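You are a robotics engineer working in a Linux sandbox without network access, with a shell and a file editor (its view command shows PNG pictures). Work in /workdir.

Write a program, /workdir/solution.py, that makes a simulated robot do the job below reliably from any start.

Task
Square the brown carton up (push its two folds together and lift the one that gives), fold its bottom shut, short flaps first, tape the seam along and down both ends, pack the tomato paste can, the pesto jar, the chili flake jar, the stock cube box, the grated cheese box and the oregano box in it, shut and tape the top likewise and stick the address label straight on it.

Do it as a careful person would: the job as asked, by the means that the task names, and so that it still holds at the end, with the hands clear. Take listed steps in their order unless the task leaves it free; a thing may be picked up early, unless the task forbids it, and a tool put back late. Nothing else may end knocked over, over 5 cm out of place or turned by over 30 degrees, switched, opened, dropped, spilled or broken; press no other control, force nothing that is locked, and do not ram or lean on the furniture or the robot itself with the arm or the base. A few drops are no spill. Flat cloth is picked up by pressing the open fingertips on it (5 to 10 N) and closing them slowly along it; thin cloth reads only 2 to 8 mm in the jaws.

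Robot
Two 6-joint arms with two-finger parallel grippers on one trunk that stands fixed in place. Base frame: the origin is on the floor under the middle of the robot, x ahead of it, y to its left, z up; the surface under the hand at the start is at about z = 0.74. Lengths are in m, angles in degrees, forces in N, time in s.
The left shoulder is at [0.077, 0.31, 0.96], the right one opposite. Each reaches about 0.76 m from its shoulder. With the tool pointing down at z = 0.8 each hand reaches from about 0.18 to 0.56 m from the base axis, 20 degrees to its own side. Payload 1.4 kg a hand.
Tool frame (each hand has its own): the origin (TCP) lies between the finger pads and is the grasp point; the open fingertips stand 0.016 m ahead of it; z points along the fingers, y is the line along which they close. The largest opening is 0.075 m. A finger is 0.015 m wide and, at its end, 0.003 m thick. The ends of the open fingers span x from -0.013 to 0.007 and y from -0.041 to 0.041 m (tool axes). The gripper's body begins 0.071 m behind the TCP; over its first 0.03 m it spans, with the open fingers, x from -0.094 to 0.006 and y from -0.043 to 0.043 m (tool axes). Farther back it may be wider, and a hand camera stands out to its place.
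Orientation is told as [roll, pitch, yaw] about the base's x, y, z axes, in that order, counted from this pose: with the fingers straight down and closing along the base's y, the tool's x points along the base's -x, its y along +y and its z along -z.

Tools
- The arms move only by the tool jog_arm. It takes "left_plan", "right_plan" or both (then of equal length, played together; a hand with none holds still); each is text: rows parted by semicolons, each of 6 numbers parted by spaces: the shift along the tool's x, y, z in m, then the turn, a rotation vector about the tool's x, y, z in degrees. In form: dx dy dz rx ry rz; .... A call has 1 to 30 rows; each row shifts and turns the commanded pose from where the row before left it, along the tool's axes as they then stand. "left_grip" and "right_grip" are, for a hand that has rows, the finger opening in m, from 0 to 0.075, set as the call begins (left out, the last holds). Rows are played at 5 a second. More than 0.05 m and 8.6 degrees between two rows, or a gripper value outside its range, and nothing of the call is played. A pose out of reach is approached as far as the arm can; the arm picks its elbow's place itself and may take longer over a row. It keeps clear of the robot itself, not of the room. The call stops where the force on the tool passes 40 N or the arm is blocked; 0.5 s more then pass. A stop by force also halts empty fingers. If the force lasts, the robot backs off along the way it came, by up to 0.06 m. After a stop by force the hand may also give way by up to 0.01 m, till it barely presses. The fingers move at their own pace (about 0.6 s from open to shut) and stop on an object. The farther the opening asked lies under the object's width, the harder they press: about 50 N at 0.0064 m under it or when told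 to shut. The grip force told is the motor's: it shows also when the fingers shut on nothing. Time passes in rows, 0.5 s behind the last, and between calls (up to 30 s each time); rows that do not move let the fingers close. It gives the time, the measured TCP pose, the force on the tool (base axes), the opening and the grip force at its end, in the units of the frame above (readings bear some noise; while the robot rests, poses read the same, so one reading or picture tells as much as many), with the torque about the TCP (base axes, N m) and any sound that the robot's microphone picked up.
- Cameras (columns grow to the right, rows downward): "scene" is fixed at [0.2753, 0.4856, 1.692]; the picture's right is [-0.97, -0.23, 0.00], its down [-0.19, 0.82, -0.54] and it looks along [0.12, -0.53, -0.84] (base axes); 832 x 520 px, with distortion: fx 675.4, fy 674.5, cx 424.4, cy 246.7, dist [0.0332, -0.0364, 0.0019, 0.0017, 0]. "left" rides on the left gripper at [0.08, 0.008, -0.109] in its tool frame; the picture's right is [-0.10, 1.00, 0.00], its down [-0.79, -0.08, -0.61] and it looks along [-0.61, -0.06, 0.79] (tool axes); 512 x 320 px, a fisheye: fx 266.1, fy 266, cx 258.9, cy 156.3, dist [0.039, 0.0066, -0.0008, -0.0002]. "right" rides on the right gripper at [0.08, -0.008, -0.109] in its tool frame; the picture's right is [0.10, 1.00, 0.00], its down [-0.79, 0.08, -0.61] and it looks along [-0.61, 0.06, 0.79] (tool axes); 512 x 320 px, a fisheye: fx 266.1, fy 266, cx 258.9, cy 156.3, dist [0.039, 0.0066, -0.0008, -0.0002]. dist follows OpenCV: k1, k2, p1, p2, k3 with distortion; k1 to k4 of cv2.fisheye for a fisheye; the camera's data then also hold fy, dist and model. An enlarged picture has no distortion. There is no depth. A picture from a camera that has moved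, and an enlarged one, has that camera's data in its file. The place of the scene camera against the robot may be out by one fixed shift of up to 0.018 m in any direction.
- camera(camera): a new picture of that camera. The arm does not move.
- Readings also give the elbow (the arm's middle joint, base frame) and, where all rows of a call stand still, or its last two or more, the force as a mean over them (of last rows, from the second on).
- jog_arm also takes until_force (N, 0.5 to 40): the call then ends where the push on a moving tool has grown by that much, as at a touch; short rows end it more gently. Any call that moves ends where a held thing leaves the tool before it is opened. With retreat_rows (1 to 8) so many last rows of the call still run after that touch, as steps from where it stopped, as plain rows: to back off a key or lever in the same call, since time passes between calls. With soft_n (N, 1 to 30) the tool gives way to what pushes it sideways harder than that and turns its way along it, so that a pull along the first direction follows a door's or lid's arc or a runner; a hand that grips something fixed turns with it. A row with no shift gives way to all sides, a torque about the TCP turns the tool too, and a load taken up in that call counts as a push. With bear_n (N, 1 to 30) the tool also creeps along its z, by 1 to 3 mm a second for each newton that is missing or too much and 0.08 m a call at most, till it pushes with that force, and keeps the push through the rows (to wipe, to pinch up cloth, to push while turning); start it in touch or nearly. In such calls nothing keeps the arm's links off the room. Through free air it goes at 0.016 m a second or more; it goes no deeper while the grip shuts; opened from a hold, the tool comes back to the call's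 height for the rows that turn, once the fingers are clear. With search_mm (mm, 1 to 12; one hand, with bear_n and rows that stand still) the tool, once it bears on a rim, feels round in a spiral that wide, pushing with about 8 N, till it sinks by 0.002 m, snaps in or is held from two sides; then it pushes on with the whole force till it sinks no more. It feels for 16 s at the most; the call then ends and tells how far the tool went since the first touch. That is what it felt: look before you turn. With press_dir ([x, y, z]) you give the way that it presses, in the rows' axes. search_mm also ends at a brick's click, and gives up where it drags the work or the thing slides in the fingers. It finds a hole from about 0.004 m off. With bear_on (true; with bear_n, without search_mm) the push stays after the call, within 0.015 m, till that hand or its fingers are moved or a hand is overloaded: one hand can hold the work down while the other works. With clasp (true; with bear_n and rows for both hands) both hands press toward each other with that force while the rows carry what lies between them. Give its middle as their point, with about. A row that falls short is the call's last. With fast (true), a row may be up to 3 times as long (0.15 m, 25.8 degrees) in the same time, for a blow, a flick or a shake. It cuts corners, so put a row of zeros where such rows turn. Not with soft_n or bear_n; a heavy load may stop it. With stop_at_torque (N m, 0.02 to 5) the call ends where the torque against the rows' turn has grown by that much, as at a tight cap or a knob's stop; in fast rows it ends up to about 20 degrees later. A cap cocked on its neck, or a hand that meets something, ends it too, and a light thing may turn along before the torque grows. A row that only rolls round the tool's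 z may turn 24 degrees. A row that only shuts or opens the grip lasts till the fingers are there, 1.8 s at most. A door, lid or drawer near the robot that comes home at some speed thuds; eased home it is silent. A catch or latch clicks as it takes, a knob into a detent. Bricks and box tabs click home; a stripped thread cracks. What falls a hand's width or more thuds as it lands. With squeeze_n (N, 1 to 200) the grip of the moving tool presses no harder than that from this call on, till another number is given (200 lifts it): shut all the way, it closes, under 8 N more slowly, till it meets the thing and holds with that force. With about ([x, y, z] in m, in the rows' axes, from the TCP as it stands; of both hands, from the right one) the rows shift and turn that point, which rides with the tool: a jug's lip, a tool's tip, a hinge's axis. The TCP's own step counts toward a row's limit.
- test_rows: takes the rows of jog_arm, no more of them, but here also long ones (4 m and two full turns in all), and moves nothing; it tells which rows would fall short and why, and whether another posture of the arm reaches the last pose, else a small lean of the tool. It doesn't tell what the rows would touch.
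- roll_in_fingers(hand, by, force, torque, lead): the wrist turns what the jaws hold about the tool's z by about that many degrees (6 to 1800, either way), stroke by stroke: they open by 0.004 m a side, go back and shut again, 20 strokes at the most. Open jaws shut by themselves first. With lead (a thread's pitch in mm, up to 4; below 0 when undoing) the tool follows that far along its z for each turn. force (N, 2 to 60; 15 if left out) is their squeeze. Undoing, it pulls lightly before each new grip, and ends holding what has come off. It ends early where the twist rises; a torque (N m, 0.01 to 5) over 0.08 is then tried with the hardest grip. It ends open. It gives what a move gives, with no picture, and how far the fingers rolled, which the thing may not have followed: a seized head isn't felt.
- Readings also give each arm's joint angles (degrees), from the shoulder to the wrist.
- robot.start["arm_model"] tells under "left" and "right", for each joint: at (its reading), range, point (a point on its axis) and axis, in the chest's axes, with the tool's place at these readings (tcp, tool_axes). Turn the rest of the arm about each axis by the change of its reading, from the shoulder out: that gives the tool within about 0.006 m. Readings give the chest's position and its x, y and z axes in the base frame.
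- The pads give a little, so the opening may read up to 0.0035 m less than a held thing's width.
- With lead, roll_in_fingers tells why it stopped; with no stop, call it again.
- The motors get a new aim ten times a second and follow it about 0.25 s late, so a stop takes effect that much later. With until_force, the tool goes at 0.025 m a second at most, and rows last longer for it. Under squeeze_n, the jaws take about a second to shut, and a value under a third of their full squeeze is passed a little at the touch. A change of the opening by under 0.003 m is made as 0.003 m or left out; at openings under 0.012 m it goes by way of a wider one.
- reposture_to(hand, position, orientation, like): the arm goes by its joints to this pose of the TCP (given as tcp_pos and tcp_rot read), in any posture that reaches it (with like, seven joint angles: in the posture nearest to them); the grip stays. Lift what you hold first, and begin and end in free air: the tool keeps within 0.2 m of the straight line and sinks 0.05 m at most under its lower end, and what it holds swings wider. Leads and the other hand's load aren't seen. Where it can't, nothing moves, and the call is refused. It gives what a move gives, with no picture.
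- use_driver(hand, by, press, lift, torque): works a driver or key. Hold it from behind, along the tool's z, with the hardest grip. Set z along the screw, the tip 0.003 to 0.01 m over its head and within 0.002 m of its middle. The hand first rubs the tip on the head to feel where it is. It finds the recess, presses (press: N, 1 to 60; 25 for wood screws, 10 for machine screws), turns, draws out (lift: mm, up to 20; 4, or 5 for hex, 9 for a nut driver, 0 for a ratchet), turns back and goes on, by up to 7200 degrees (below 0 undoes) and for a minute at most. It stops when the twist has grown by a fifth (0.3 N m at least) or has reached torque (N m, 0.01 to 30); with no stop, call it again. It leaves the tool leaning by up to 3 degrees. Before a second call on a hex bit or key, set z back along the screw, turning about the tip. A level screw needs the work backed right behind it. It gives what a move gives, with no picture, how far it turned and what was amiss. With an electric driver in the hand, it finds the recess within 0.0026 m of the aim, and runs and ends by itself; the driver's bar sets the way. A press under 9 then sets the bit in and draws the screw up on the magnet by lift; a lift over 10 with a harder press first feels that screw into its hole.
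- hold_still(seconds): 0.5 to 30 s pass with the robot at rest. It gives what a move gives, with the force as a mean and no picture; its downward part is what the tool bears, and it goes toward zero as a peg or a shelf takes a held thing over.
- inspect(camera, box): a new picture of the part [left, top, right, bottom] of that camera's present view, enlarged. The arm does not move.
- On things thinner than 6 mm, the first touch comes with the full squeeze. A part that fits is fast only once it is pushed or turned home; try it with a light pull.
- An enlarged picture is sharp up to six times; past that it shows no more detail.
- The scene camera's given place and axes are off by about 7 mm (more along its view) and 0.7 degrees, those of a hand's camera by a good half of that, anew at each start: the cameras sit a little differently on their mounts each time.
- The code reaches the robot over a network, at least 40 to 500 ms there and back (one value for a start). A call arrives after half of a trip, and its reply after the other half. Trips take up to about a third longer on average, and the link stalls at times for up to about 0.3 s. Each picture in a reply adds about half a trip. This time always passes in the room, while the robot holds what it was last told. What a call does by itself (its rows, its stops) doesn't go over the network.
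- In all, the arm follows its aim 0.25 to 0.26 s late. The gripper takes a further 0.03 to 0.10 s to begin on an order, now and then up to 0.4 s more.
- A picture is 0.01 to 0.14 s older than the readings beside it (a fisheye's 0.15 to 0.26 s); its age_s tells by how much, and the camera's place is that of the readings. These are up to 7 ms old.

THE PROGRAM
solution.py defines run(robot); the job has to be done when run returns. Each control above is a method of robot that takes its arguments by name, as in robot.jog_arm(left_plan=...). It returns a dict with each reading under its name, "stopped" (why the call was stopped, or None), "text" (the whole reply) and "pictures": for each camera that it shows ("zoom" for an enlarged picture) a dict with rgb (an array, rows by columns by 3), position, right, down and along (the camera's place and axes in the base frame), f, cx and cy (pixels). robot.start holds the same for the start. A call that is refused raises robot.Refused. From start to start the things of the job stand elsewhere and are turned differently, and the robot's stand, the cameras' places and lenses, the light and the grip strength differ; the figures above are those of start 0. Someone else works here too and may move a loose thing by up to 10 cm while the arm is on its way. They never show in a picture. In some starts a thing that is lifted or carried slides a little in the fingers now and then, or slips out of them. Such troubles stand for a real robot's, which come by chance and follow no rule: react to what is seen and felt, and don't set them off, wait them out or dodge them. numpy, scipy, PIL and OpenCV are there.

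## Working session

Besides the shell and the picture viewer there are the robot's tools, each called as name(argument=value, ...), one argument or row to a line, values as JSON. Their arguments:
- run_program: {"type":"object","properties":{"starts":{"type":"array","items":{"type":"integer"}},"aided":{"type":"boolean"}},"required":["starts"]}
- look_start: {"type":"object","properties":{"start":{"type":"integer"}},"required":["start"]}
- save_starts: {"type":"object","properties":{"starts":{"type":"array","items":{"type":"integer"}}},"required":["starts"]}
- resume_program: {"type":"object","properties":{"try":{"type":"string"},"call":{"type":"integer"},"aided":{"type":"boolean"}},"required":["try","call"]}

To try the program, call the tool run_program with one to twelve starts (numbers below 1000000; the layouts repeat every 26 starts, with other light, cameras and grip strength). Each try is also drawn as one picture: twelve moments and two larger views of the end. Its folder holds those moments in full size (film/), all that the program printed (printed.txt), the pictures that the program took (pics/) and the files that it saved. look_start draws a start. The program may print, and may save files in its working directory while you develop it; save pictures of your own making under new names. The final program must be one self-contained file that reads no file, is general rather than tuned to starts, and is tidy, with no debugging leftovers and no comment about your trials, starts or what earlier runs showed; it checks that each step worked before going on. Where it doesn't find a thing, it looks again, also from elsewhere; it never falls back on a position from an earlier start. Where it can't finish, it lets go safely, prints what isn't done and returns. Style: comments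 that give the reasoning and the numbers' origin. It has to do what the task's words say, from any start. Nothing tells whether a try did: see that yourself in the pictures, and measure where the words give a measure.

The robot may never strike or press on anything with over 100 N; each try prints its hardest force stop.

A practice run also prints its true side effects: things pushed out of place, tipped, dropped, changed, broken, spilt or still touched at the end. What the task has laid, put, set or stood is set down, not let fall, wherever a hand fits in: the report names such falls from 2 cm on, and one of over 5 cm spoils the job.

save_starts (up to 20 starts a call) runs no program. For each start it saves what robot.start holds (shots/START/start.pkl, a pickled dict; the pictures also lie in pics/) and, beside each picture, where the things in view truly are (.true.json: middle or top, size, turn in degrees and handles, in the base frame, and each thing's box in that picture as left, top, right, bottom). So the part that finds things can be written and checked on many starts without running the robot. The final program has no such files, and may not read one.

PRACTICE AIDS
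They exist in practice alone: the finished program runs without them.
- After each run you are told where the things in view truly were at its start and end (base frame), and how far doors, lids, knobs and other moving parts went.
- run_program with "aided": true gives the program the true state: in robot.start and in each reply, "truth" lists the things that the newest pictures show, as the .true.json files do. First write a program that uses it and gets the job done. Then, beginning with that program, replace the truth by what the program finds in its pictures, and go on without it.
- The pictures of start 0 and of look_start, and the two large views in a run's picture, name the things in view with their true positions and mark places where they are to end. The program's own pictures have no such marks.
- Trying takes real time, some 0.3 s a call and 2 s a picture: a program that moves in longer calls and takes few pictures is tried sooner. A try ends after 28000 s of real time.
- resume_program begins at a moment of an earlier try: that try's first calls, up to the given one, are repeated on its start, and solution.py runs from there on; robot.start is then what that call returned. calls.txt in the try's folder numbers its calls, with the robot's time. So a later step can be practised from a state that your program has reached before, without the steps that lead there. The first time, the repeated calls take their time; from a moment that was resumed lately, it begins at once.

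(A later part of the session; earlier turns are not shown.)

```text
truly, at the start (base frame, m): brown carton middle [0.509, -0.037, 0.742], turned -101.0 degrees; tomato paste can middle [0.38, 0.294, 0.78], turned -92.0 degrees; brown carton inside top [0.465, -0.029, 0.828], turned -101.0 degrees; pesto jar middle [0.477, 0.299, 0.782], turned -87.0 degrees; chili flake jar middle [0.575, 0.304, 0.784], turned -82.0 degrees; stock cube box middle [0.385, 0.194, 0.764], turned -88.0 degrees; grated cheese box middle [0.483, 0.199, 0.778], turned -83.0 degrees; oregano box middle [0.58, 0.204, 0.774], turned -89.0 degrees; address label middle [0.635, -0.377, 0.815], turned -104.0 degrees; goods board middle [0.48, 0.249, 0.744], turned -87.0 degrees; brown carton back bottom flap middle [0.385, -0.186, 0.752], turned to 0.0 degrees (shut 90.0, open 0.0); brown carton front bottom flap middle [0.417, -0.019, 0.742], turned to 0.0 degrees (shut 90.0, open 0.0); brown carton left bottom flap middle [0.428, 0.014, 0.749], turned to 0.0 degrees (shut 90.0, open 0.0); brown carton back wall middle [0.477, -0.204, 0.752], turned to 178.0 degrees (shut 90.0, open 0.0); brown carton left wall middle [0.516, -0.002, 0.749], turned to 2.0 degrees (shut 90.0, open 0.0); brown carton left top flap middle [0.604, -0.019, 0.749], turned to 0.0 degrees (shut 90.0, open 0.0)
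truly, at the end (base frame, m): brown carton middle [0.509, -0.037, 0.742], turned -101.0 degrees; tomato paste can middle [0.38, 0.294, 0.78], turned -92.0 degrees; brown carton inside top [0.465, -0.029, 0.828], turned -101.0 degrees; pesto jar middle [0.477, 0.299, 0.782], turned -87.0 degrees; chili flake jar middle [0.575, 0.304, 0.784], turned -82.0 degrees; stock cube box middle [0.385, 0.194, 0.764], turned -88.0 degrees; grated cheese box middle [0.483, 0.199, 0.778], turned -83.0 degrees; oregano box middle [0.58, 0.204, 0.774], turned -89.0 degrees; address label middle [0.635, -0.377, 0.815], turned -104.0 degrees; red tape gun middle [0.451, -0.523, 0.778], turned 103.0 degrees; packing board middle [0.451, -0.522, 0.744], turned -77.0 degrees; brown carton right bottom flap middle [0.382, -0.221, 0.745], turned to -0.0 degrees (shut 90.0, open 0.0); goods board middle [0.48, 0.249, 0.744], turned -87.0 degrees; brown carton back bottom flap middle [0.385, -0.186, 0.752], turned to 0.0 degrees (shut 90.0, open 0.0); brown carton right wall middle [0.471, -0.239, 0.745], turned to 2.0 degrees (shut 90.0, open 0.0); brown carton back wall middle [0.477, -0.204, 0.752], turned to 178.0 degrees (shut 90.0, open 0.0)
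truly, parts that move: brown carton back bottom flap turns from 90 (shut) to 0 (open) degrees: 0 at the start, 0 to 0 on the way, 0 at the end; brown carton front bottom flap turns from 90 (shut) to 0 (open) degrees: 0 at the start, 0 to 0 on the way, 0 at the end; brown carton left bottom flap turns from 90 (shut) to 0 (open) degrees: 0 at the start, 0 to 0 on the way, 0 at the end; brown carton back wall turns from 90 (shut) to 0 (open) degrees: 178 at the start, 178 to 178 on the way, 178 at the end; brown carton left wall turns from 90 (shut) to 0 (open) degrees: 2 at the start, 2 to 2 on the way, 2 at the end; brown carton left top flap turns from 90 (shut) to 0 (open) degrees: 0 at the start, 0 to 0 on the way, 0 at the end; brown carton front top flap turns from 90 (shut) to 0 (open) degrees: 0 at the start, 0 to 0 on the way, 0 at the end; brown carton back top flap turns from 90 (shut) to 0 (open) degrees: 0 at the start, 0 to 0 on the way, 0 at the end

start 17: the program ran to its end; ended at 117 s after 54 calls; force stops 0; side effects: none; picture: runs/079_start17/film.png
truly, at the start (base frame, m): brown carton middle [0.493, 0.009, 0.742], turned -82.0 degrees; tomato paste can middle [0.459, 0.319, 0.78], turned -99.0 degrees; brown carton inside top [0.449, 0.003, 0.828], turned -82.0 degrees; pesto jar middle [0.557, 0.311, 0.782], turned -94.0 degrees; chili flake jar middle [0.654, 0.304, 0.784], turned -89.0 degrees; stock cube box middle [0.451, 0.219, 0.764], turned -95.0 degrees; grated cheese box middle [0.549, 0.212, 0.778], turned -90.0 degrees; oregano box middle [0.647, 0.204, 0.774], turned -96.0 degrees; address label middle [0.63, -0.381, 0.815], turned -81.0 degrees; brown carton front bottom flap middle [0.4, -0.004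, 0.742], turned to 0.0 degrees (shut 90.0, open 0.0); brown carton left bottom flap middle [0.399, 0.031, 0.749], turned to 0.0 degrees (shut 90.0, open 0.0); brown carton back bottom flap middle [0.423, -0.172, 0.752], turned to 0.0 degrees (shut 90.0, open 0.0); brown carton right bottom flap middle [0.432, -0.206, 0.745], turned to -0.0 degrees (shut 90.0, open 0.0); brown carton left wall middle [0.488, 0.044, 0.749], turned to 2.0 degrees (shut 90.0, open 0.0); brown carton back wall middle [0.516, -0.159, 0.752], turned to 178.0 degrees (shut 90.0, open 0.0); brown carton right wall middle [0.521, -0.194, 0.745], turned to 2.0 degrees (shut 90.0, open 0.0)
truly, at the end (base frame, m): brown carton middle [0.493, 0.009, 0.742], turned -82.0 degrees; tomato paste can middle [0.459, 0.319, 0.78], turned -99.0 degrees; brown carton inside top [0.449, 0.003, 0.828], turned -82.0 degrees; pesto jar middle [0.557, 0.311, 0.782], turned -94.0 degrees; chili flake jar middle [0.654, 0.304, 0.784], turned -89.0 degrees; stock cube box middle [0.451, 0.219, 0.764], turned -95.0 degrees; grated cheese box middle [0.549, 0.212, 0.778], turned -90.0 degrees; oregano box middle [0.647, 0.204, 0.774], turned -96.0 degrees; address label middle [0.63, -0.381, 0.815], turned -81.0 degrees; red tape gun middle [0.453, -0.488, 0.778], turned 90.0 degrees; packing board middle [0.454, -0.487, 0.744], turned -90.0 degrees; brown carton right bottom flap middle [0.432, -0.206, 0.745], turned to -0.0 degrees (shut 90.0, open 0.0); brown carton back bottom flap middle [0.423, -0.172, 0.752], turned to 0.0 degrees (shut 90.0, open 0.0); goods board middle [0.553, 0.261, 0.744], turned -94.0 degrees; brown carton right wall middle [0.521, -0.194, 0.745], turned to 2.0 degrees (shut 90.0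, open 0.0)
truly, parts that move: brown carton front bottom flap turns from 90 (shut) to 0 (open) degrees: 0 at the start, 0 to 0 on the way, 0 at the end; brown carton left bottom flap turns from 90 (shut) to 0 (open) degrees: 0 at the start, 0 to 0 on the way, 0 at the end; brown carton back bottom flap turns from 90 (shut) to 0 (open) degrees: 0 at the start, 0 to 0 on the way, 0 at the end; brown carton right bottom flap turns from 90 (shut) to 0 (open) degrees: -0 at the start, -0 to -0 on the way, -0 at the end; brown carton left wall turns from 90 (shut) to 0 (open) degrees: 2 at the start, 2 to 2 on the way, 2 at the end; brown carton back wall turns from 90 (shut) to 0 (open) degrees: 178 at the start, 178 to 178 on the way, 178 at the end; brown carton right wall turns from 90 (shut) to 0 (open) degrees: 2 at the start, 2 to 2 on the way, 2 at the end; brown carton left top flap turns from 90 (shut) to 0 (open) degrees: 0 at the start, 0 to 0 on the way, 0 at the end

start 18: the program ran to its end; ended at 117 s after 58 calls; force stops 0; side effects: none; picture: runs/079_start18/film.png
truly, at the start (base frame, m): brown carton middle [0.463, 0.039, 0.742], turned -79.0 degrees; tomato paste can middle [0.367, 0.36, 0.78], turned -95.0 degrees; brown carton inside top [0.419, 0.031, 0.828], turned -79.0 degrees; pesto jar middle [0.465, 0.36, 0.782], turned -90.0 degrees; chili flake jar middle [0.563, 0.36, 0.784], turned -85.0 degrees; stock cube box middle [0.367, 0.26, 0.764], turned -91.0 degrees; grated cheese box middle [0.465, 0.26, 0.778], turned -86.0 degrees; oregano box middle [0.563, 0.26, 0.774], turned -92.0 degrees; address label middle [0.596, -0.344, 0.815], turned -62.0 degrees; brown carton front bottom flap middle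 [0.371, 0.022, 0.742], turned to 0.0 degrees (shut 90.0, open 0.0); brown carton left bottom flap middle [0.368, 0.057, 0.749], turned to 0.0 degrees (shut 90.0, open 0.0); brown carton back bottom flap middle [0.402, -0.145, 0.752], turned to 0.0 degrees (shut 90.0, open 0.0); brown carton left wall middle [0.457, 0.073, 0.749], turned to 2.0 degrees (shut 90.0, open 0.0); brown carton right bottom flap middle [0.413, -0.179, 0.745], turned to -0.0 degrees (shut 90.0, open 0.0); brown carton back wall middle [0.495, -0.128, 0.752], turned to 178.0 degrees (shut 90.0, open 0.0); brown carton right wall middle [0.501, -0.163, 0.745], turned to 2.0 degrees (shut 90.0, open 0.0)
truly, at the end (base frame, m): brown carton middle [0.463, 0.039, 0.742], turned -79.0 degrees; tomato paste can middle [0.367, 0.36, 0.78], turned -95.0 degrees; brown carton inside top [0.419, 0.031, 0.828], turned -79.0 degrees; pesto jar middle [0.465, 0.36, 0.782], turned -90.0 degrees; chili flake jar middle [0.563, 0.36, 0.784], turned -85.0 degrees; stock cube box middle [0.367, 0.26, 0.764], turned -91.0 degrees; grated cheese box middle [0.465, 0.26, 0.778], turned -86.0 degrees; oregano box middle [0.563, 0.26, 0.774], turned -92.0 degrees; address label middle [0.596, -0.344, 0.815], turned -62.0 degrees; red tape gun middle [0.383, -0.467, 0.778], turned 91.0 degrees; packing board middle [0.383, -0.467, 0.744], turned -89.0 degrees; goods board middle [0.465, 0.31, 0.744], turned -90.0 degrees; brown carton right bottom flap middle [0.413, -0.179, 0.745], turned to -0.0 degrees (shut 90.0, open 0.0); brown carton back bottom flap middle [0.402, -0.145, 0.752], turned to 0.0 degrees (shut 90.0, open 0.0)
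truly, parts that move: brown carton front bottom flap turns from 90 (shut) to 0 (open) degrees: 0 at the start, 0 to 0 on the way, 0 at the end; brown carton left bottom flap turns from 90 (shut) to 0 (open) degrees: 0 at the start, 0 to 0 on the way, 0 at the end; brown carton back bottom flap turns from 90 (shut) to 0 (open) degrees: 0 at the start, 0 to 0 on the way, 0 at the end; brown carton left wall turns from 90 (shut) to 0 (open) degrees: 2 at the start, 2 to 2 on the way, 2 at the end; brown carton right bottom flap turns from 90 (shut) to 0 (open) degrees: -0 at the start, -0 to -0 on the way, -0 at the end; brown carton back wall turns from 90 (shut) to 0 (open) degrees: 178 at the start, 178 to 178 on the way, 178 at the end; brown carton right wall turns from 90 (shut) to 0 (open) degrees: 2 at the start, 2 to 2 on the way, 2 at the end; brown carton left top flap turns from 90 (shut) to 0 (open) degrees: 0 at the start, 0 to 0 on the way, 0 at the end

start 19: the program ran to its end; ended at 115 s after 54 calls; force stops 0; side effects: none; picture: runs/079_start19/film.png
truly, at the start (base frame, m): brown carton middle [0.496, 0.062, 0.742], turned -89.0 degrees; tomato paste can middle [0.459, 0.366, 0.78], turned -96.0 degrees; brown carton inside top [0.451, 0.061, 0.828], turned -89.0 degrees; pesto jar middle [0.557, 0.363, 0.782], turned -91.0 degrees; chili flake jar middle [0.655, 0.361, 0.784], turned -86.0 degrees; stock cube box middle [0.456, 0.266, 0.764], turned -92.0 degrees; grated cheese box middle [0.554, 0.264, 0.778], turned -87.0 degrees; oregano box middle [0.652, 0.261, 0.774], turned -93.0 degrees; address label middle [0.634, -0.327, 0.815], turned -74.0 degrees; brown carton back bottom flap middle [0.405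, -0.11, 0.752], turned to 0.0 degrees (shut 90.0, open 0.0); brown carton front bottom flap middle [0.402, 0.06, 0.742], turned to 0.0 degrees (shut 90.0, open 0.0); brown carton left bottom flap middle [0.405, 0.095, 0.749], turned to 0.0 degrees (shut 90.0, open 0.0); goods board middle [0.556, 0.313, 0.744], turned -91.0 degrees; brown carton back wall middle [0.499, -0.108, 0.752], turned to 178.0 degrees (shut 90.0, open 0.0); brown carton left wall middle [0.495, 0.097, 0.749], turned to 2.0 degrees (shut 90.0, open 0.0); brown carton back top flap middle [0.593, -0.106, 0.752], turned to 0.0 degrees (shut 90.0, open 0.0)
truly, at the end (base frame, m): brown carton middle [0.496, 0.062, 0.742], turned -89.0 degrees; tomato paste can middle [0.459, 0.366, 0.78], turned -96.0 degrees; brown carton inside top [0.451, 0.061, 0.828], turned -89.0 degrees; pesto jar middle [0.557, 0.363, 0.782], turned -91.0 degrees; chili flake jar middle [0.655, 0.361, 0.784], turned -86.0 degrees; stock cube box middle [0.456, 0.266, 0.764], turned -92.0 degrees; grated cheese box middle [0.554, 0.264, 0.778], turned -87.0 degrees; oregano box middle [0.652, 0.261, 0.774], turned -93.0 degrees; address label middle [0.634, -0.327, 0.815], turned -74.0 degrees; red tape gun middle [0.463, -0.43, 0.778], turned 93.0 degrees; packing board middle [0.463, -0.429, 0.744], turned -87.0 degrees; goods board middle [0.556, 0.313, 0.744], turned -91.0 degrees; brown carton right bottom flap middle [0.41, -0.145, 0.745], turned to -0.0 degrees (shut 90.0, open 0.0)
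truly, parts that move: brown carton back bottom flap turns from 90 (shut) to 0 (open) degrees: 0 at the start, 0 to 0 on the way, 0 at the end; brown carton front bottom flap turns from 90 (shut) to 0 (open) degrees: 0 at the start, 0 to 0 on the way, 0 at the end; brown carton left bottom flap turns from 90 (shut) to 0 (open) degrees: 0 at the start, 0 to 0 on the way, 0 at the end; brown carton back wall turns from 90 (shut) to 0 (open) degrees: 178 at the start, 178 to 178 on the way, 178 at the end; brown carton left wall turns from 90 (shut) to 0 (open) degrees: 2 at the start, 2 to 2 on the way, 2 at the end; brown carton back top flap turns from 90 (shut) to 0 (open) degrees: 0 at the start, 0 to 0 on the way, 0 at the end; brown carton left top flap turns from 90 (shut) to 0 (open) degrees: 0 at the start, 0 to 0 on the way, 0 at the end; brown carton front top flap turns from 90 (shut) to 0 (open) degrees: 0 at the start, 0 to 0 on the way, 0 at the end

start 20: the program ran to its end; ended at 118 s after 53 calls; force stops 0; side effects: none; picture: runs/079_start20/film.png
truly, at the start (base frame, m): brown carton middle [0.438, -0.092, 0.742], turned -64.0 degrees; tomato paste can middle [0.361, 0.218, 0.78], turned -93.0 degrees; brown carton inside top [0.398, -0.112, 0.828], turned -64.0 degrees; pesto jar middle [0.459, 0.221, 0.782], turned -88.0 degrees; chili flake jar middle [0.557, 0.224, 0.784], turned -83.0 degrees; stock cube box middle [0.364, 0.118, 0.764], turned -89.0 degrees; grated cheese box middle [0.462, 0.121, 0.778], turned -84.0 degrees; oregano box middle [0.56, 0.124, 0.774], turned -90.0 degrees; address label middle [0.604, -0.494, 0.815], turned -112.0 degrees; brown carton left bottom flap middle [0.342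, -0.1, 0.749], turned to 0.0 degrees (shut 90.0, open 0.0); brown carton front bottom flap middle [0.354, -0.133, 0.742], turned to 0.0 degrees (shut 90.0, open 0.0); brown carton left wall middle [0.423, -0.061, 0.749], turned to 2.0 degrees (shut 90.0, open 0.0); brown carton back bottom flap middle [0.428, -0.286, 0.752], turned to 0.0 degrees (shut 90.0, open 0.0); brown carton left top flap middle [0.504, -0.022, 0.749], turned to 0.0 degrees (shut 90.0, open 0.0); brown carton front top flap middle [0.523, -0.051, 0.742], turned to 0.0 degrees (shut 90.0, open 0.0); brown carton back wall middle [0.512, -0.245, 0.752], turned to 178.0 degrees (shut 90.0, open 0.0)
truly, at the end (base frame, m): brown carton middle [0.438, -0.092, 0.742], turned -64.0 degrees; tomato paste can middle [0.361, 0.218, 0.78], turned -93.0 degrees; brown carton inside top [0.398, -0.112, 0.828], turned -64.0 degrees; pesto jar middle [0.459, 0.221, 0.782], turned -88.0 degrees; chili flake jar middle [0.557, 0.224, 0.784], turned -83.0 degrees; stock cube box middle [0.364, 0.118, 0.764], turned -89.0 degrees; grated cheese box middle [0.462, 0.121, 0.778], turned -84.0 degrees; oregano box middle [0.56, 0.124, 0.774], turned -90.0 degrees; address label middle [0.604, -0.494, 0.815], turned -112.0 degrees; red tape gun middle [0.351, -0.629, 0.778], turned 93.0 degrees; brown carton back bottom flap middle [0.428, -0.286, 0.752], turned to 0.0 degrees (shut 90.0, open 0.0); brown carton right bottom flap middle [0.446, -0.316, 0.745], turned to -0.0 degrees (shut 90.0, open 0.0); packing board middle [0.351, -0.629, 0.744], turned -87.0 degrees; brown carton back wall middle [0.512, -0.245, 0.752], turned to 178.0 degrees (shut 90.0, open 0.0); brown carton front bottom flap middle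 [0.354, -0.133, 0.742], turned to 0.0 degrees (shut 90.0, open 0.0); label feeder middle [0.628, -0.504, 0.777], turned -112.0 degrees
truly, parts that move: brown carton left bottom flap turns from 90 (shut) to 0 (open) degrees: 0 at the start, 0 to 0 on the way, 0 at the end; brown carton front bottom flap turns from 90 (shut) to 0 (open) degrees: 0 at the start, 0 to 0 on the way, 0 at the end; brown carton left wall turns from 90 (shut) to 0 (open) degrees: 2 at the start, 2 to 2 on the way, 2 at the end; brown carton back bottom flap turns from 90 (shut) to 0 (open) degrees: 0 at the start, 0 to 0 on the way, 0 at the end; brown carton left top flap turns from 90 (shut) to 0 (open) degrees: 0 at the start, 0 to 0 on the way, 0 at the end; brown carton front top flap turns from 90 (shut) to 0 (open) degrees: 0 at the start, 0 to 0 on the way, 0 at the end; brown carton back wall turns from 90 (shut) to 0 (open) degrees: 178 at the start, 178 to 178 on the way, 178 at the end; brown carton back top flap turns from 90 (shut) to 0 (open) degrees: 0 at the start, 0 to 0 on the way, 0 at the end

start 21: the program ran to its end; ended at 140 s after 57 calls; force stops 0; side effects: none; picture: runs/079_start21/film.png
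truly, at the start (base frame, m): brown carton middle [0.427, 0.019, 0.742], turned -86.0 degrees; tomato paste can middle [0.347, 0.319, 0.78], turned -94.0 degrees; brown carton inside top [0.382, 0.016, 0.828], turned -86.0 degrees; pesto jar middle [0.445, 0.32, 0.782], turned -89.0 degrees; chili flake jar middle [0.543, 0.321, 0.784], turned -84.0 degrees; stock cube box middle [0.348, 0.219, 0.764], turned -90.0 degrees; grated cheese box middle [0.446, 0.22, 0.778], turned -85.0 degrees; oregano box middle [0.544, 0.221, 0.774], turned -91.0 degrees; address label middle [0.542, -0.37, 0.815], turned -93.0 degrees; brown carton back bottom flap middle [0.346, -0.157, 0.752], turned to 0.0 degrees (shut 90.0, open 0.0); brown carton front bottom flap middle [0.333, 0.012, 0.742], turned to 0.0 degrees (shut 90.0, open 0.0); brown carton left bottom flap middle [0.334, 0.048, 0.749], turned to 0.0 degrees (shut 90.0, open 0.0); brown carton back wall middle [0.439, -0.15, 0.752], turned to 178.0 degrees (shut 90.0, open 0.0); brown carton left wall middle [0.424, 0.054, 0.749], turned to 2.0 degrees (shut 90.0, open 0.0); brown carton back top flap middle [0.533, -0.143, 0.752], turned to 0.0 degrees (shut 90.0, open 0.0); brown carton front top flap middle [0.52, 0.027, 0.742], turned to 0.0 degrees (shut 90.0, open 0.0)
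truly, at the end (base frame, m): brown carton middle [0.427, 0.019, 0.742], turned -86.0 degrees; tomato paste can middle [0.347, 0.319, 0.78], turned -94.0 degrees; brown carton inside top [0.382, 0.016, 0.828], turned -86.0 degrees; pesto jar middle [0.445, 0.32, 0.782], turned -89.0 degrees; chili flake jar middle [0.543, 0.321, 0.784], turned -84.0 degrees; stock cube box middle [0.348, 0.219, 0.764], turned -90.0 degrees; grated cheese box middle [0.446, 0.22, 0.778], turned -85.0 degrees; oregano box middle [0.544, 0.221, 0.774], turned -91.0 degrees; address label middle [0.542, -0.37, 0.815], turned -93.0 degrees; red tape gun middle [0.378, -0.502, 0.778], turned 92.0 degrees; packing board middle [0.378, -0.502, 0.744], turned -88.0 degrees; goods board middle [0.445, 0.27, 0.744], turned -89.0 degrees; brown carton right bottom flap middle [0.352, -0.192, 0.745], turned to -0.0 degrees (shut 90.0, open 0.0); label feeder middle [0.568, -0.371, 0.777], turned -93.0 degrees; brown carton back bottom flap middle [0.346, -0.157, 0.752], turned to 0.0 degrees (shut 90.0, open 0.0); brown carton right wall middle [0.442, -0.185, 0.745], turned to 2.0 degrees (shut 90.0, open 0.0)
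truly, parts that move: brown carton back bottom flap turns from 90 (shut) to 0 (open) degrees: 0 at the start, 0 to 0 on the way, 0 at the end; brown carton front bottom flap turns from 90 (shut) to 0 (open) degrees: 0 at the start, 0 to 0 on the way, 0 at the end; brown carton left bottom flap turns from 90 (shut) to 0 (open) degrees: 0 at the start, 0 to 0 on the way, 0 at the end; brown carton back wall turns from 90 (shut) to 0 (open) degrees: 178 at the start, 178 to 178 on the way, 178 at the end; brown carton left wall turns from 90 (shut) to 0 (open) degrees: 2 at the start, 2 to 2 on the way, 2 at the end; brown carton back top flap turns from 90 (shut) to 0 (open) degrees: 0 at the start, 0 to 0 on the way, 0 at the end; brown carton front top flap turns from 90 (shut) to 0 (open) degrees: 0 at the start, 0 to 0 on the way, 0 at the end; brown carton left top flap turns from 90 (shut) to 0 (open) degrees: 0 at the start, 0 to 0 on the way, 0 at the end

start 22: the program ran to its end; ended at 108 s after 53 calls; force stops 0; side effects: none; picture: runs/079_start22/film.png
truly, at the start (base frame, m): tomato paste can middle [0.45, 0.368, 0.78], turned -95.0 degrees; brown carton inside top [0.483, 0.031, 0.828], turned -102.0 degrees; pesto jar middle [0.548, 0.369, 0.782], turned -90.0 degrees; chili flake jar middle [0.646, 0.37, 0.784], turned -85.0 degrees; stock cube box middle [0.451, 0.268, 0.764], turned -91.0 degrees; grated cheese box middle [0.549, 0.269, 0.778], turned -86.0 degrees; oregano box middle [0.647, 0.27, 0.774], turned -92.0 degrees; address label middle [0.624, -0.358, 0.815], turned -74.0 degrees; brown carton back bottom flap middle [0.399, -0.124, 0.752], turned to 0.0 degrees (shut 90.0, open 0.0); brown carton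 right bottom flap middle [0.395, -0.159, 0.745], turned to -0.0 degrees (shut 90.0, open 0.0); brown carton front bottom flap middle [0.435, 0.042, 0.742], turned to 0.0 degrees (shut 90.0, open 0.0); brown carton left bottom flap middle [0.447, 0.075, 0.749], turned to 0.0 degrees (shut 90.0, open 0.0); brown carton back wall middle [0.491, -0.144, 0.752], turned to 178.0 degrees (shut 90.0, open 0.0); brown carton right wall middle [0.483, -0.179, 0.745], turned to 2.0 degrees (shut 90.0, open 0.0); brown carton left wall middle [0.535, 0.056, 0.749], turned to 2.0 degrees (shut 90.0, open 0.0); brown carton back top flap middle [0.582, -0.164, 0.752], turned to 0.0 degrees (shut 90.0, open 0.0)
truly, at the end (base frame, m): brown carton middle [0.527, 0.022, 0.742], turned -102.0 degrees; tomato paste can middle [0.45, 0.368, 0.78], turned -95.0 degrees; brown carton inside top [0.483, 0.031, 0.828], turned -102.0 degrees; pesto jar middle [0.548, 0.369, 0.782], turned -90.0 degrees; chili flake jar middle [0.646, 0.37, 0.784], turned -85.0 degrees; stock cube box middle [0.451, 0.268, 0.764], turned -91.0 degrees; grated cheese box middle [0.549, 0.269, 0.778], turned -86.0 degrees; oregano box middle [0.647, 0.27, 0.774], turned -92.0 degrees; address label middle [0.624, -0.358, 0.815], turned -74.0 degrees; red tape gun middle [0.467, -0.465, 0.778], turned 86.0 degrees; packing board middle [0.468, -0.464, 0.744], turned -94.0 degrees; goods board middle [0.548, 0.319, 0.744], turned -90.0 degrees; brown carton right bottom flap middle [0.395, -0.159, 0.745], turned to -0.0 degrees (shut 90.0, open 0.0); brown carton right wall middle [0.483, -0.179, 0.745], turned to 2.0 degrees (shut 90.0, open 0.0); brown carton back bottom flap middle [0.399, -0.124, 0.752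], turned to 0.0 degrees (shut 90.0, open 0.0)
truly, parts that move: brown carton back bottom flap turns from 90 (shut) to 0 (open) degrees: 0 at the start, 0 to 0 on the way, 0 at the end; brown carton right bottom flap turns from 90 (shut) to 0 (open) degrees: -0 at the start, -0 to -0 on the way, -0 at the end; brown carton front bottom flap turns from 90 (shut) to 0 (open) degrees: 0 at the start, 0 to 0 on the way, 0 at the end; brown carton left bottom flap turns from 90 (shut) to 0 (open) degrees: 0 at the start, 0 to 0 on the way, 0 at the end; brown carton back wall turns from 90 (shut) to 0 (open) degrees: 178 at the start, 178 to 178 on the way, 178 at the end; brown carton right wall turns from 90 (shut) to 0 (open) degrees: 2 at the start, 2 to 2 on the way, 2 at the end; brown carton left wall turns from 90 (shut) to 0 (open) degrees: 2 at the start, 2 to 2 on the way, 2 at the end; brown carton back top flap turns from 90 (shut) to 0 (open) degrees: 0 at the start, 0 to 0 on the way, 0 at the end

start 23: the program crashed; ended at 0 s after 0 calls; force stops 0; side effects: none; picture: runs/079_start23/film.png
truly, at the start (base frame, m): tomato paste can middle [0.462, 0.297, 0.78], turned 91.0 degrees; brown carton inside top [0.369, 0.09, 0.828], turned -108.0 degrees; pesto jar middle [0.364, 0.286, 0.782], turned 96.0 degrees; chili flake jar middle [0.267, 0.276, 0.784], turned 101.0 degrees; stock cube box middle [0.451, 0.396, 0.764], turned 95.0 degrees; grated cheese box middle [0.354, 0.386, 0.778], turned 100.0 degrees; oregano box middle [0.256, 0.375, 0.774], turned 94.0 degrees; address label middle [0.5, -0.342, 0.815], turned -70.0 degrees; brown carton back bottom flap middle [0.27, -0.056, 0.752], turned to 0.0 degrees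 (shut 90.0, open 0.0); goods board middle [0.359, 0.336, 0.744], turned 96.0 degrees; brown carton back wall middle [0.359, -0.085, 0.752], turned to 178.0 degrees (shut 90.0, open 0.0); brown carton front bottom flap middle [0.322, 0.105, 0.742], turned to 0.0 degrees (shut 90.0, open 0.0); brown carton left bottom flap middle [0.337, 0.137, 0.749], turned to 0.0 degrees (shut 90.0, open 0.0); brown carton left wall middle [0.422, 0.11, 0.749], turned to 2.0 degrees (shut 90.0, open 0.0); brown carton back top flap middle [0.448, -0.114, 0.752], turned to 0.0 degrees (shut 90.0, open 0.0); brown carton front top flap middle [0.501, 0.047, 0.742], turned to 0.0 degrees (shut 90.0, open 0.0)
truly, at the end (base frame, m): tomato paste can middle [0.462, 0.297, 0.78], turned 91.0 degrees; brown carton inside top [0.369, 0.09, 0.828], turned -108.0 degrees; pesto jar middle [0.364, 0.286, 0.782], turned 96.0 degrees; chili flake jar middle [0.267, 0.276, 0.784], turned 101.0 degrees; stock cube box middle [0.451, 0.396, 0.764], turned 95.0 degrees; grated cheese box middle [0.354, 0.386, 0.778], turned 100.0 degrees; oregano box middle [0.256, 0.375, 0.774], turned 94.0 degrees; address label middle [0.5, -0.342, 0.815], turned -70.0 degrees; brown carton back bottom flap middle [0.27, -0.056, 0.752], turned to 0.0 degrees (shut 90.0, open 0.0); goods board middle [0.359, 0.336, 0.744], turned 96.0 degrees; brown carton back wall middle [0.359, -0.085, 0.752], turned to 178.0 degrees (shut 90.0, open 0.0); brown carton front bottom flap middle [0.322, 0.105, 0.742], turned to 0.0 degrees (shut 90.0, open 0.0); brown carton left bottom flap middle [0.337, 0.137, 0.749], turned to 0.0 degrees (shut 90.0, open 0.0); brown carton left wall middle [0.422, 0.11, 0.749], turned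 to 2.0 degrees (shut 90.0, open 0.0); brown carton back top flap middle [0.448, -0.114, 0.752], turned to 0.0 degrees (shut 90.0, open 0.0); brown carton front top flap middle [0.501, 0.047, 0.742], turned to 0.0 degrees (shut 90.0, open 0.0)
truly, parts that move: brown carton back bottom flap turns from 90 (shut) to 0 (open) degrees: 0 at the start, 0 to 0 on the way, 0 at the end; brown carton back wall turns from 90 (shut) to 0 (open) degrees: 178 at the start, 178 to 178 on the way, 178 at the end; brown carton front bottom flap turns from 90 (shut) to 0 (open) degrees: 0 at the start, 0 to 0 on the way, 0 at the end; brown carton left bottom flap turns from 90 (shut) to 0 (open) degrees: 0 at the start, 0 to 0 on the way, 0 at the end; brown carton left wall turns from 90 (shut) to 0 (open) degrees: 2 at the start, 2 to 2 on the way, 2 at the end; brown carton back top flap turns from 90 (shut) to 0 (open) degrees: 0 at the start, 0 to 0 on the way, 0 at the end; brown carton front top flap turns from 90 (shut) to 0 (open) degrees: 0 at the start, 0 to 0 on the way, 0 at the end
Traceback (most recent call last):
  File "solution.py", line 1390, in run
    data['carton']=job.survey(); dump()
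                   ~~~~~~~~~~^^
  File "solution.py", line 1082, in survey
    place = find_flat_carton([bot.picture(camera, bot.reply) for camera in ('scene', LEFT, RIGHT)])
  File "solution.py", line 864, in find_flat_carton
    raise Trouble('no flat carton in view')
<run_path>.Trouble: no flat carton in view

start 24: the program ran to its end; ended at 112 s after 58 calls; force stops 0; side effects: none; picture: runs/079_start24/film.png
truly, at the start (base frame, m): brown carton middle [0.39, 0.01, 0.742], turned -90.0 degrees; tomato paste can middle [0.317, 0.31, 0.78], turned -95.0 degrees; brown carton inside top [0.345, 0.01, 0.828], turned -90.0 degrees; pesto jar middle [0.415, 0.31, 0.782], turned -90.0 degrees; chili flake jar middle [0.513, 0.31, 0.784], turned -85.0 degrees; stock cube box middle [0.317, 0.21, 0.764], turned -91.0 degrees; grated cheese box middle [0.415, 0.21, 0.778], turned -86.0 degrees; oregano box middle [0.513, 0.21, 0.774], turned -92.0 degrees; address label middle [0.504, -0.395, 0.815], turned -90.0 degrees; brown carton front bottom flap middle [0.296, 0.01, 0.742], turned to 0.0 degrees (shut 90.0, open 0.0); brown carton left bottom flap middle [0.3, 0.045, 0.749], turned to 0.0 degrees (shut 90.0, open 0.0); goods board middle [0.415, 0.26, 0.744], turned -90.0 degrees; brown carton back bottom flap middle [0.296, -0.16, 0.752], turned to 0.0 degrees (shut 90.0, open 0.0); brown carton left wall middle [0.39, 0.045, 0.749], turned to 2.0 degrees (shut 90.0, open 0.0); brown carton right bottom flap middle [0.3, -0.195, 0.745], turned to -0.0 degrees (shut 90.0, open 0.0); brown carton back wall middle [0.39, -0.16, 0.752], turned to 178.0 degrees (shut 90.0, open 0.0)
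truly, at the end (base frame, m): brown carton middle [0.39, 0.01, 0.742], turned -90.0 degrees; tomato paste can middle [0.317, 0.31, 0.78], turned -95.0 degrees; brown carton inside top [0.345, 0.01, 0.828], turned -90.0 degrees; pesto jar middle [0.415, 0.31, 0.782], turned -90.0 degrees; chili flake jar middle [0.513, 0.31, 0.784], turned -85.0 degrees; stock cube box middle [0.317, 0.21, 0.764], turned -91.0 degrees; grated cheese box middle [0.415, 0.21, 0.778], turned -86.0 degrees; oregano box middle [0.513, 0.21, 0.774], turned -92.0 degrees; address label middle [0.504, -0.395, 0.815], turned -90.0 degrees; goods board middle [0.415, 0.26, 0.744], turned -90.0 degrees; blue t-shirt middle [0.597, 0.505, 0.784], its own corners (two of the hem, then the upper outer ends) [[0.709, 0.508, 0.743], [0.595, 0.505, 0.741], [0.697, 0.576, 0.741], [0.673, 0.445, 0.741]], the middle of its top edge [0.474, 0.536, 0.743], 12% lying open
truly, parts that move: brown carton front bottom flap turns from 90 (shut) to 0 (open) degrees: 0 at the start, 0 to 0 on the way, 0 at the end; brown carton left bottom flap turns from 90 (shut) to 0 (open) degrees: 0 at the start, 0 to 0 on the way, 0 at the end; brown carton back bottom flap turns from 90 (shut) to 0 (open) degrees: 0 at the start, 0 to 0 on the way, 0 at the end; brown carton left wall turns from 90 (shut) to 0 (open) degrees: 2 at the start, 2 to 2 on the way, 2 at the end; brown carton right bottom flap turns from 90 (shut) to 0 (open) degrees: -0 at the start, -0 to -0 on the way, -0 at the end; brown carton back wall turns from 90 (shut) to 0 (open) degrees: 178 at the start, 178 to 178 on the way, 178 at the end; brown carton right wall turns from 90 (shut) to 0 (open) degrees: 2 at the start, 2 to 2 on the way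, 2 at the end; brown carton left top flap turns from 90 (shut) to 0 (open) degrees: 0 at the start, 0 to 0 on the way, 0 at the end
```

```bash
cd /workdir; for d in runs/079_*; do echo $d $(cat $d/out.txt | head -1) $(tail -1 $d/printed.txt); done
```

```text
runs/079_start13 carton error 11,5 1.4 cpu 4
runs/079_start14 ! 23 right hand out of reach, approached as far as the arm can row 12 (row 12: the arm would meet the robot's body; short by 0.002 m and 3.0 degrees)
runs/079_start15 carton error -8,9 1.4 cpu 4
runs/079_start16 carton error -1,3 0.5 cpu 4
runs/079_start17 carton error 0,3 0.3 cpu 4
runs/079_start18 carton error 7,8 0.9 cpu 4
runs/079_start19 carton error -5,4 0.6 cpu 4
runs/079_start20 carton error -9,-14 -1.8 cpu 4
runs/079_start21 carton error 9,9 1.6 cpu 4
runs/079_start22 carton error 3,2 -0.2 cpu 4
runs/079_start23 <run_path>.Trouble: no flat carton in view
runs/079_start24 ! 25 right hand out of reach, approached as far as the arm can row 18 (row 18: the arm would meet the robot's body; short by 0.005 m and 8.0 degrees)cat: runs/079_start23/out.txt: No such file or directory
```

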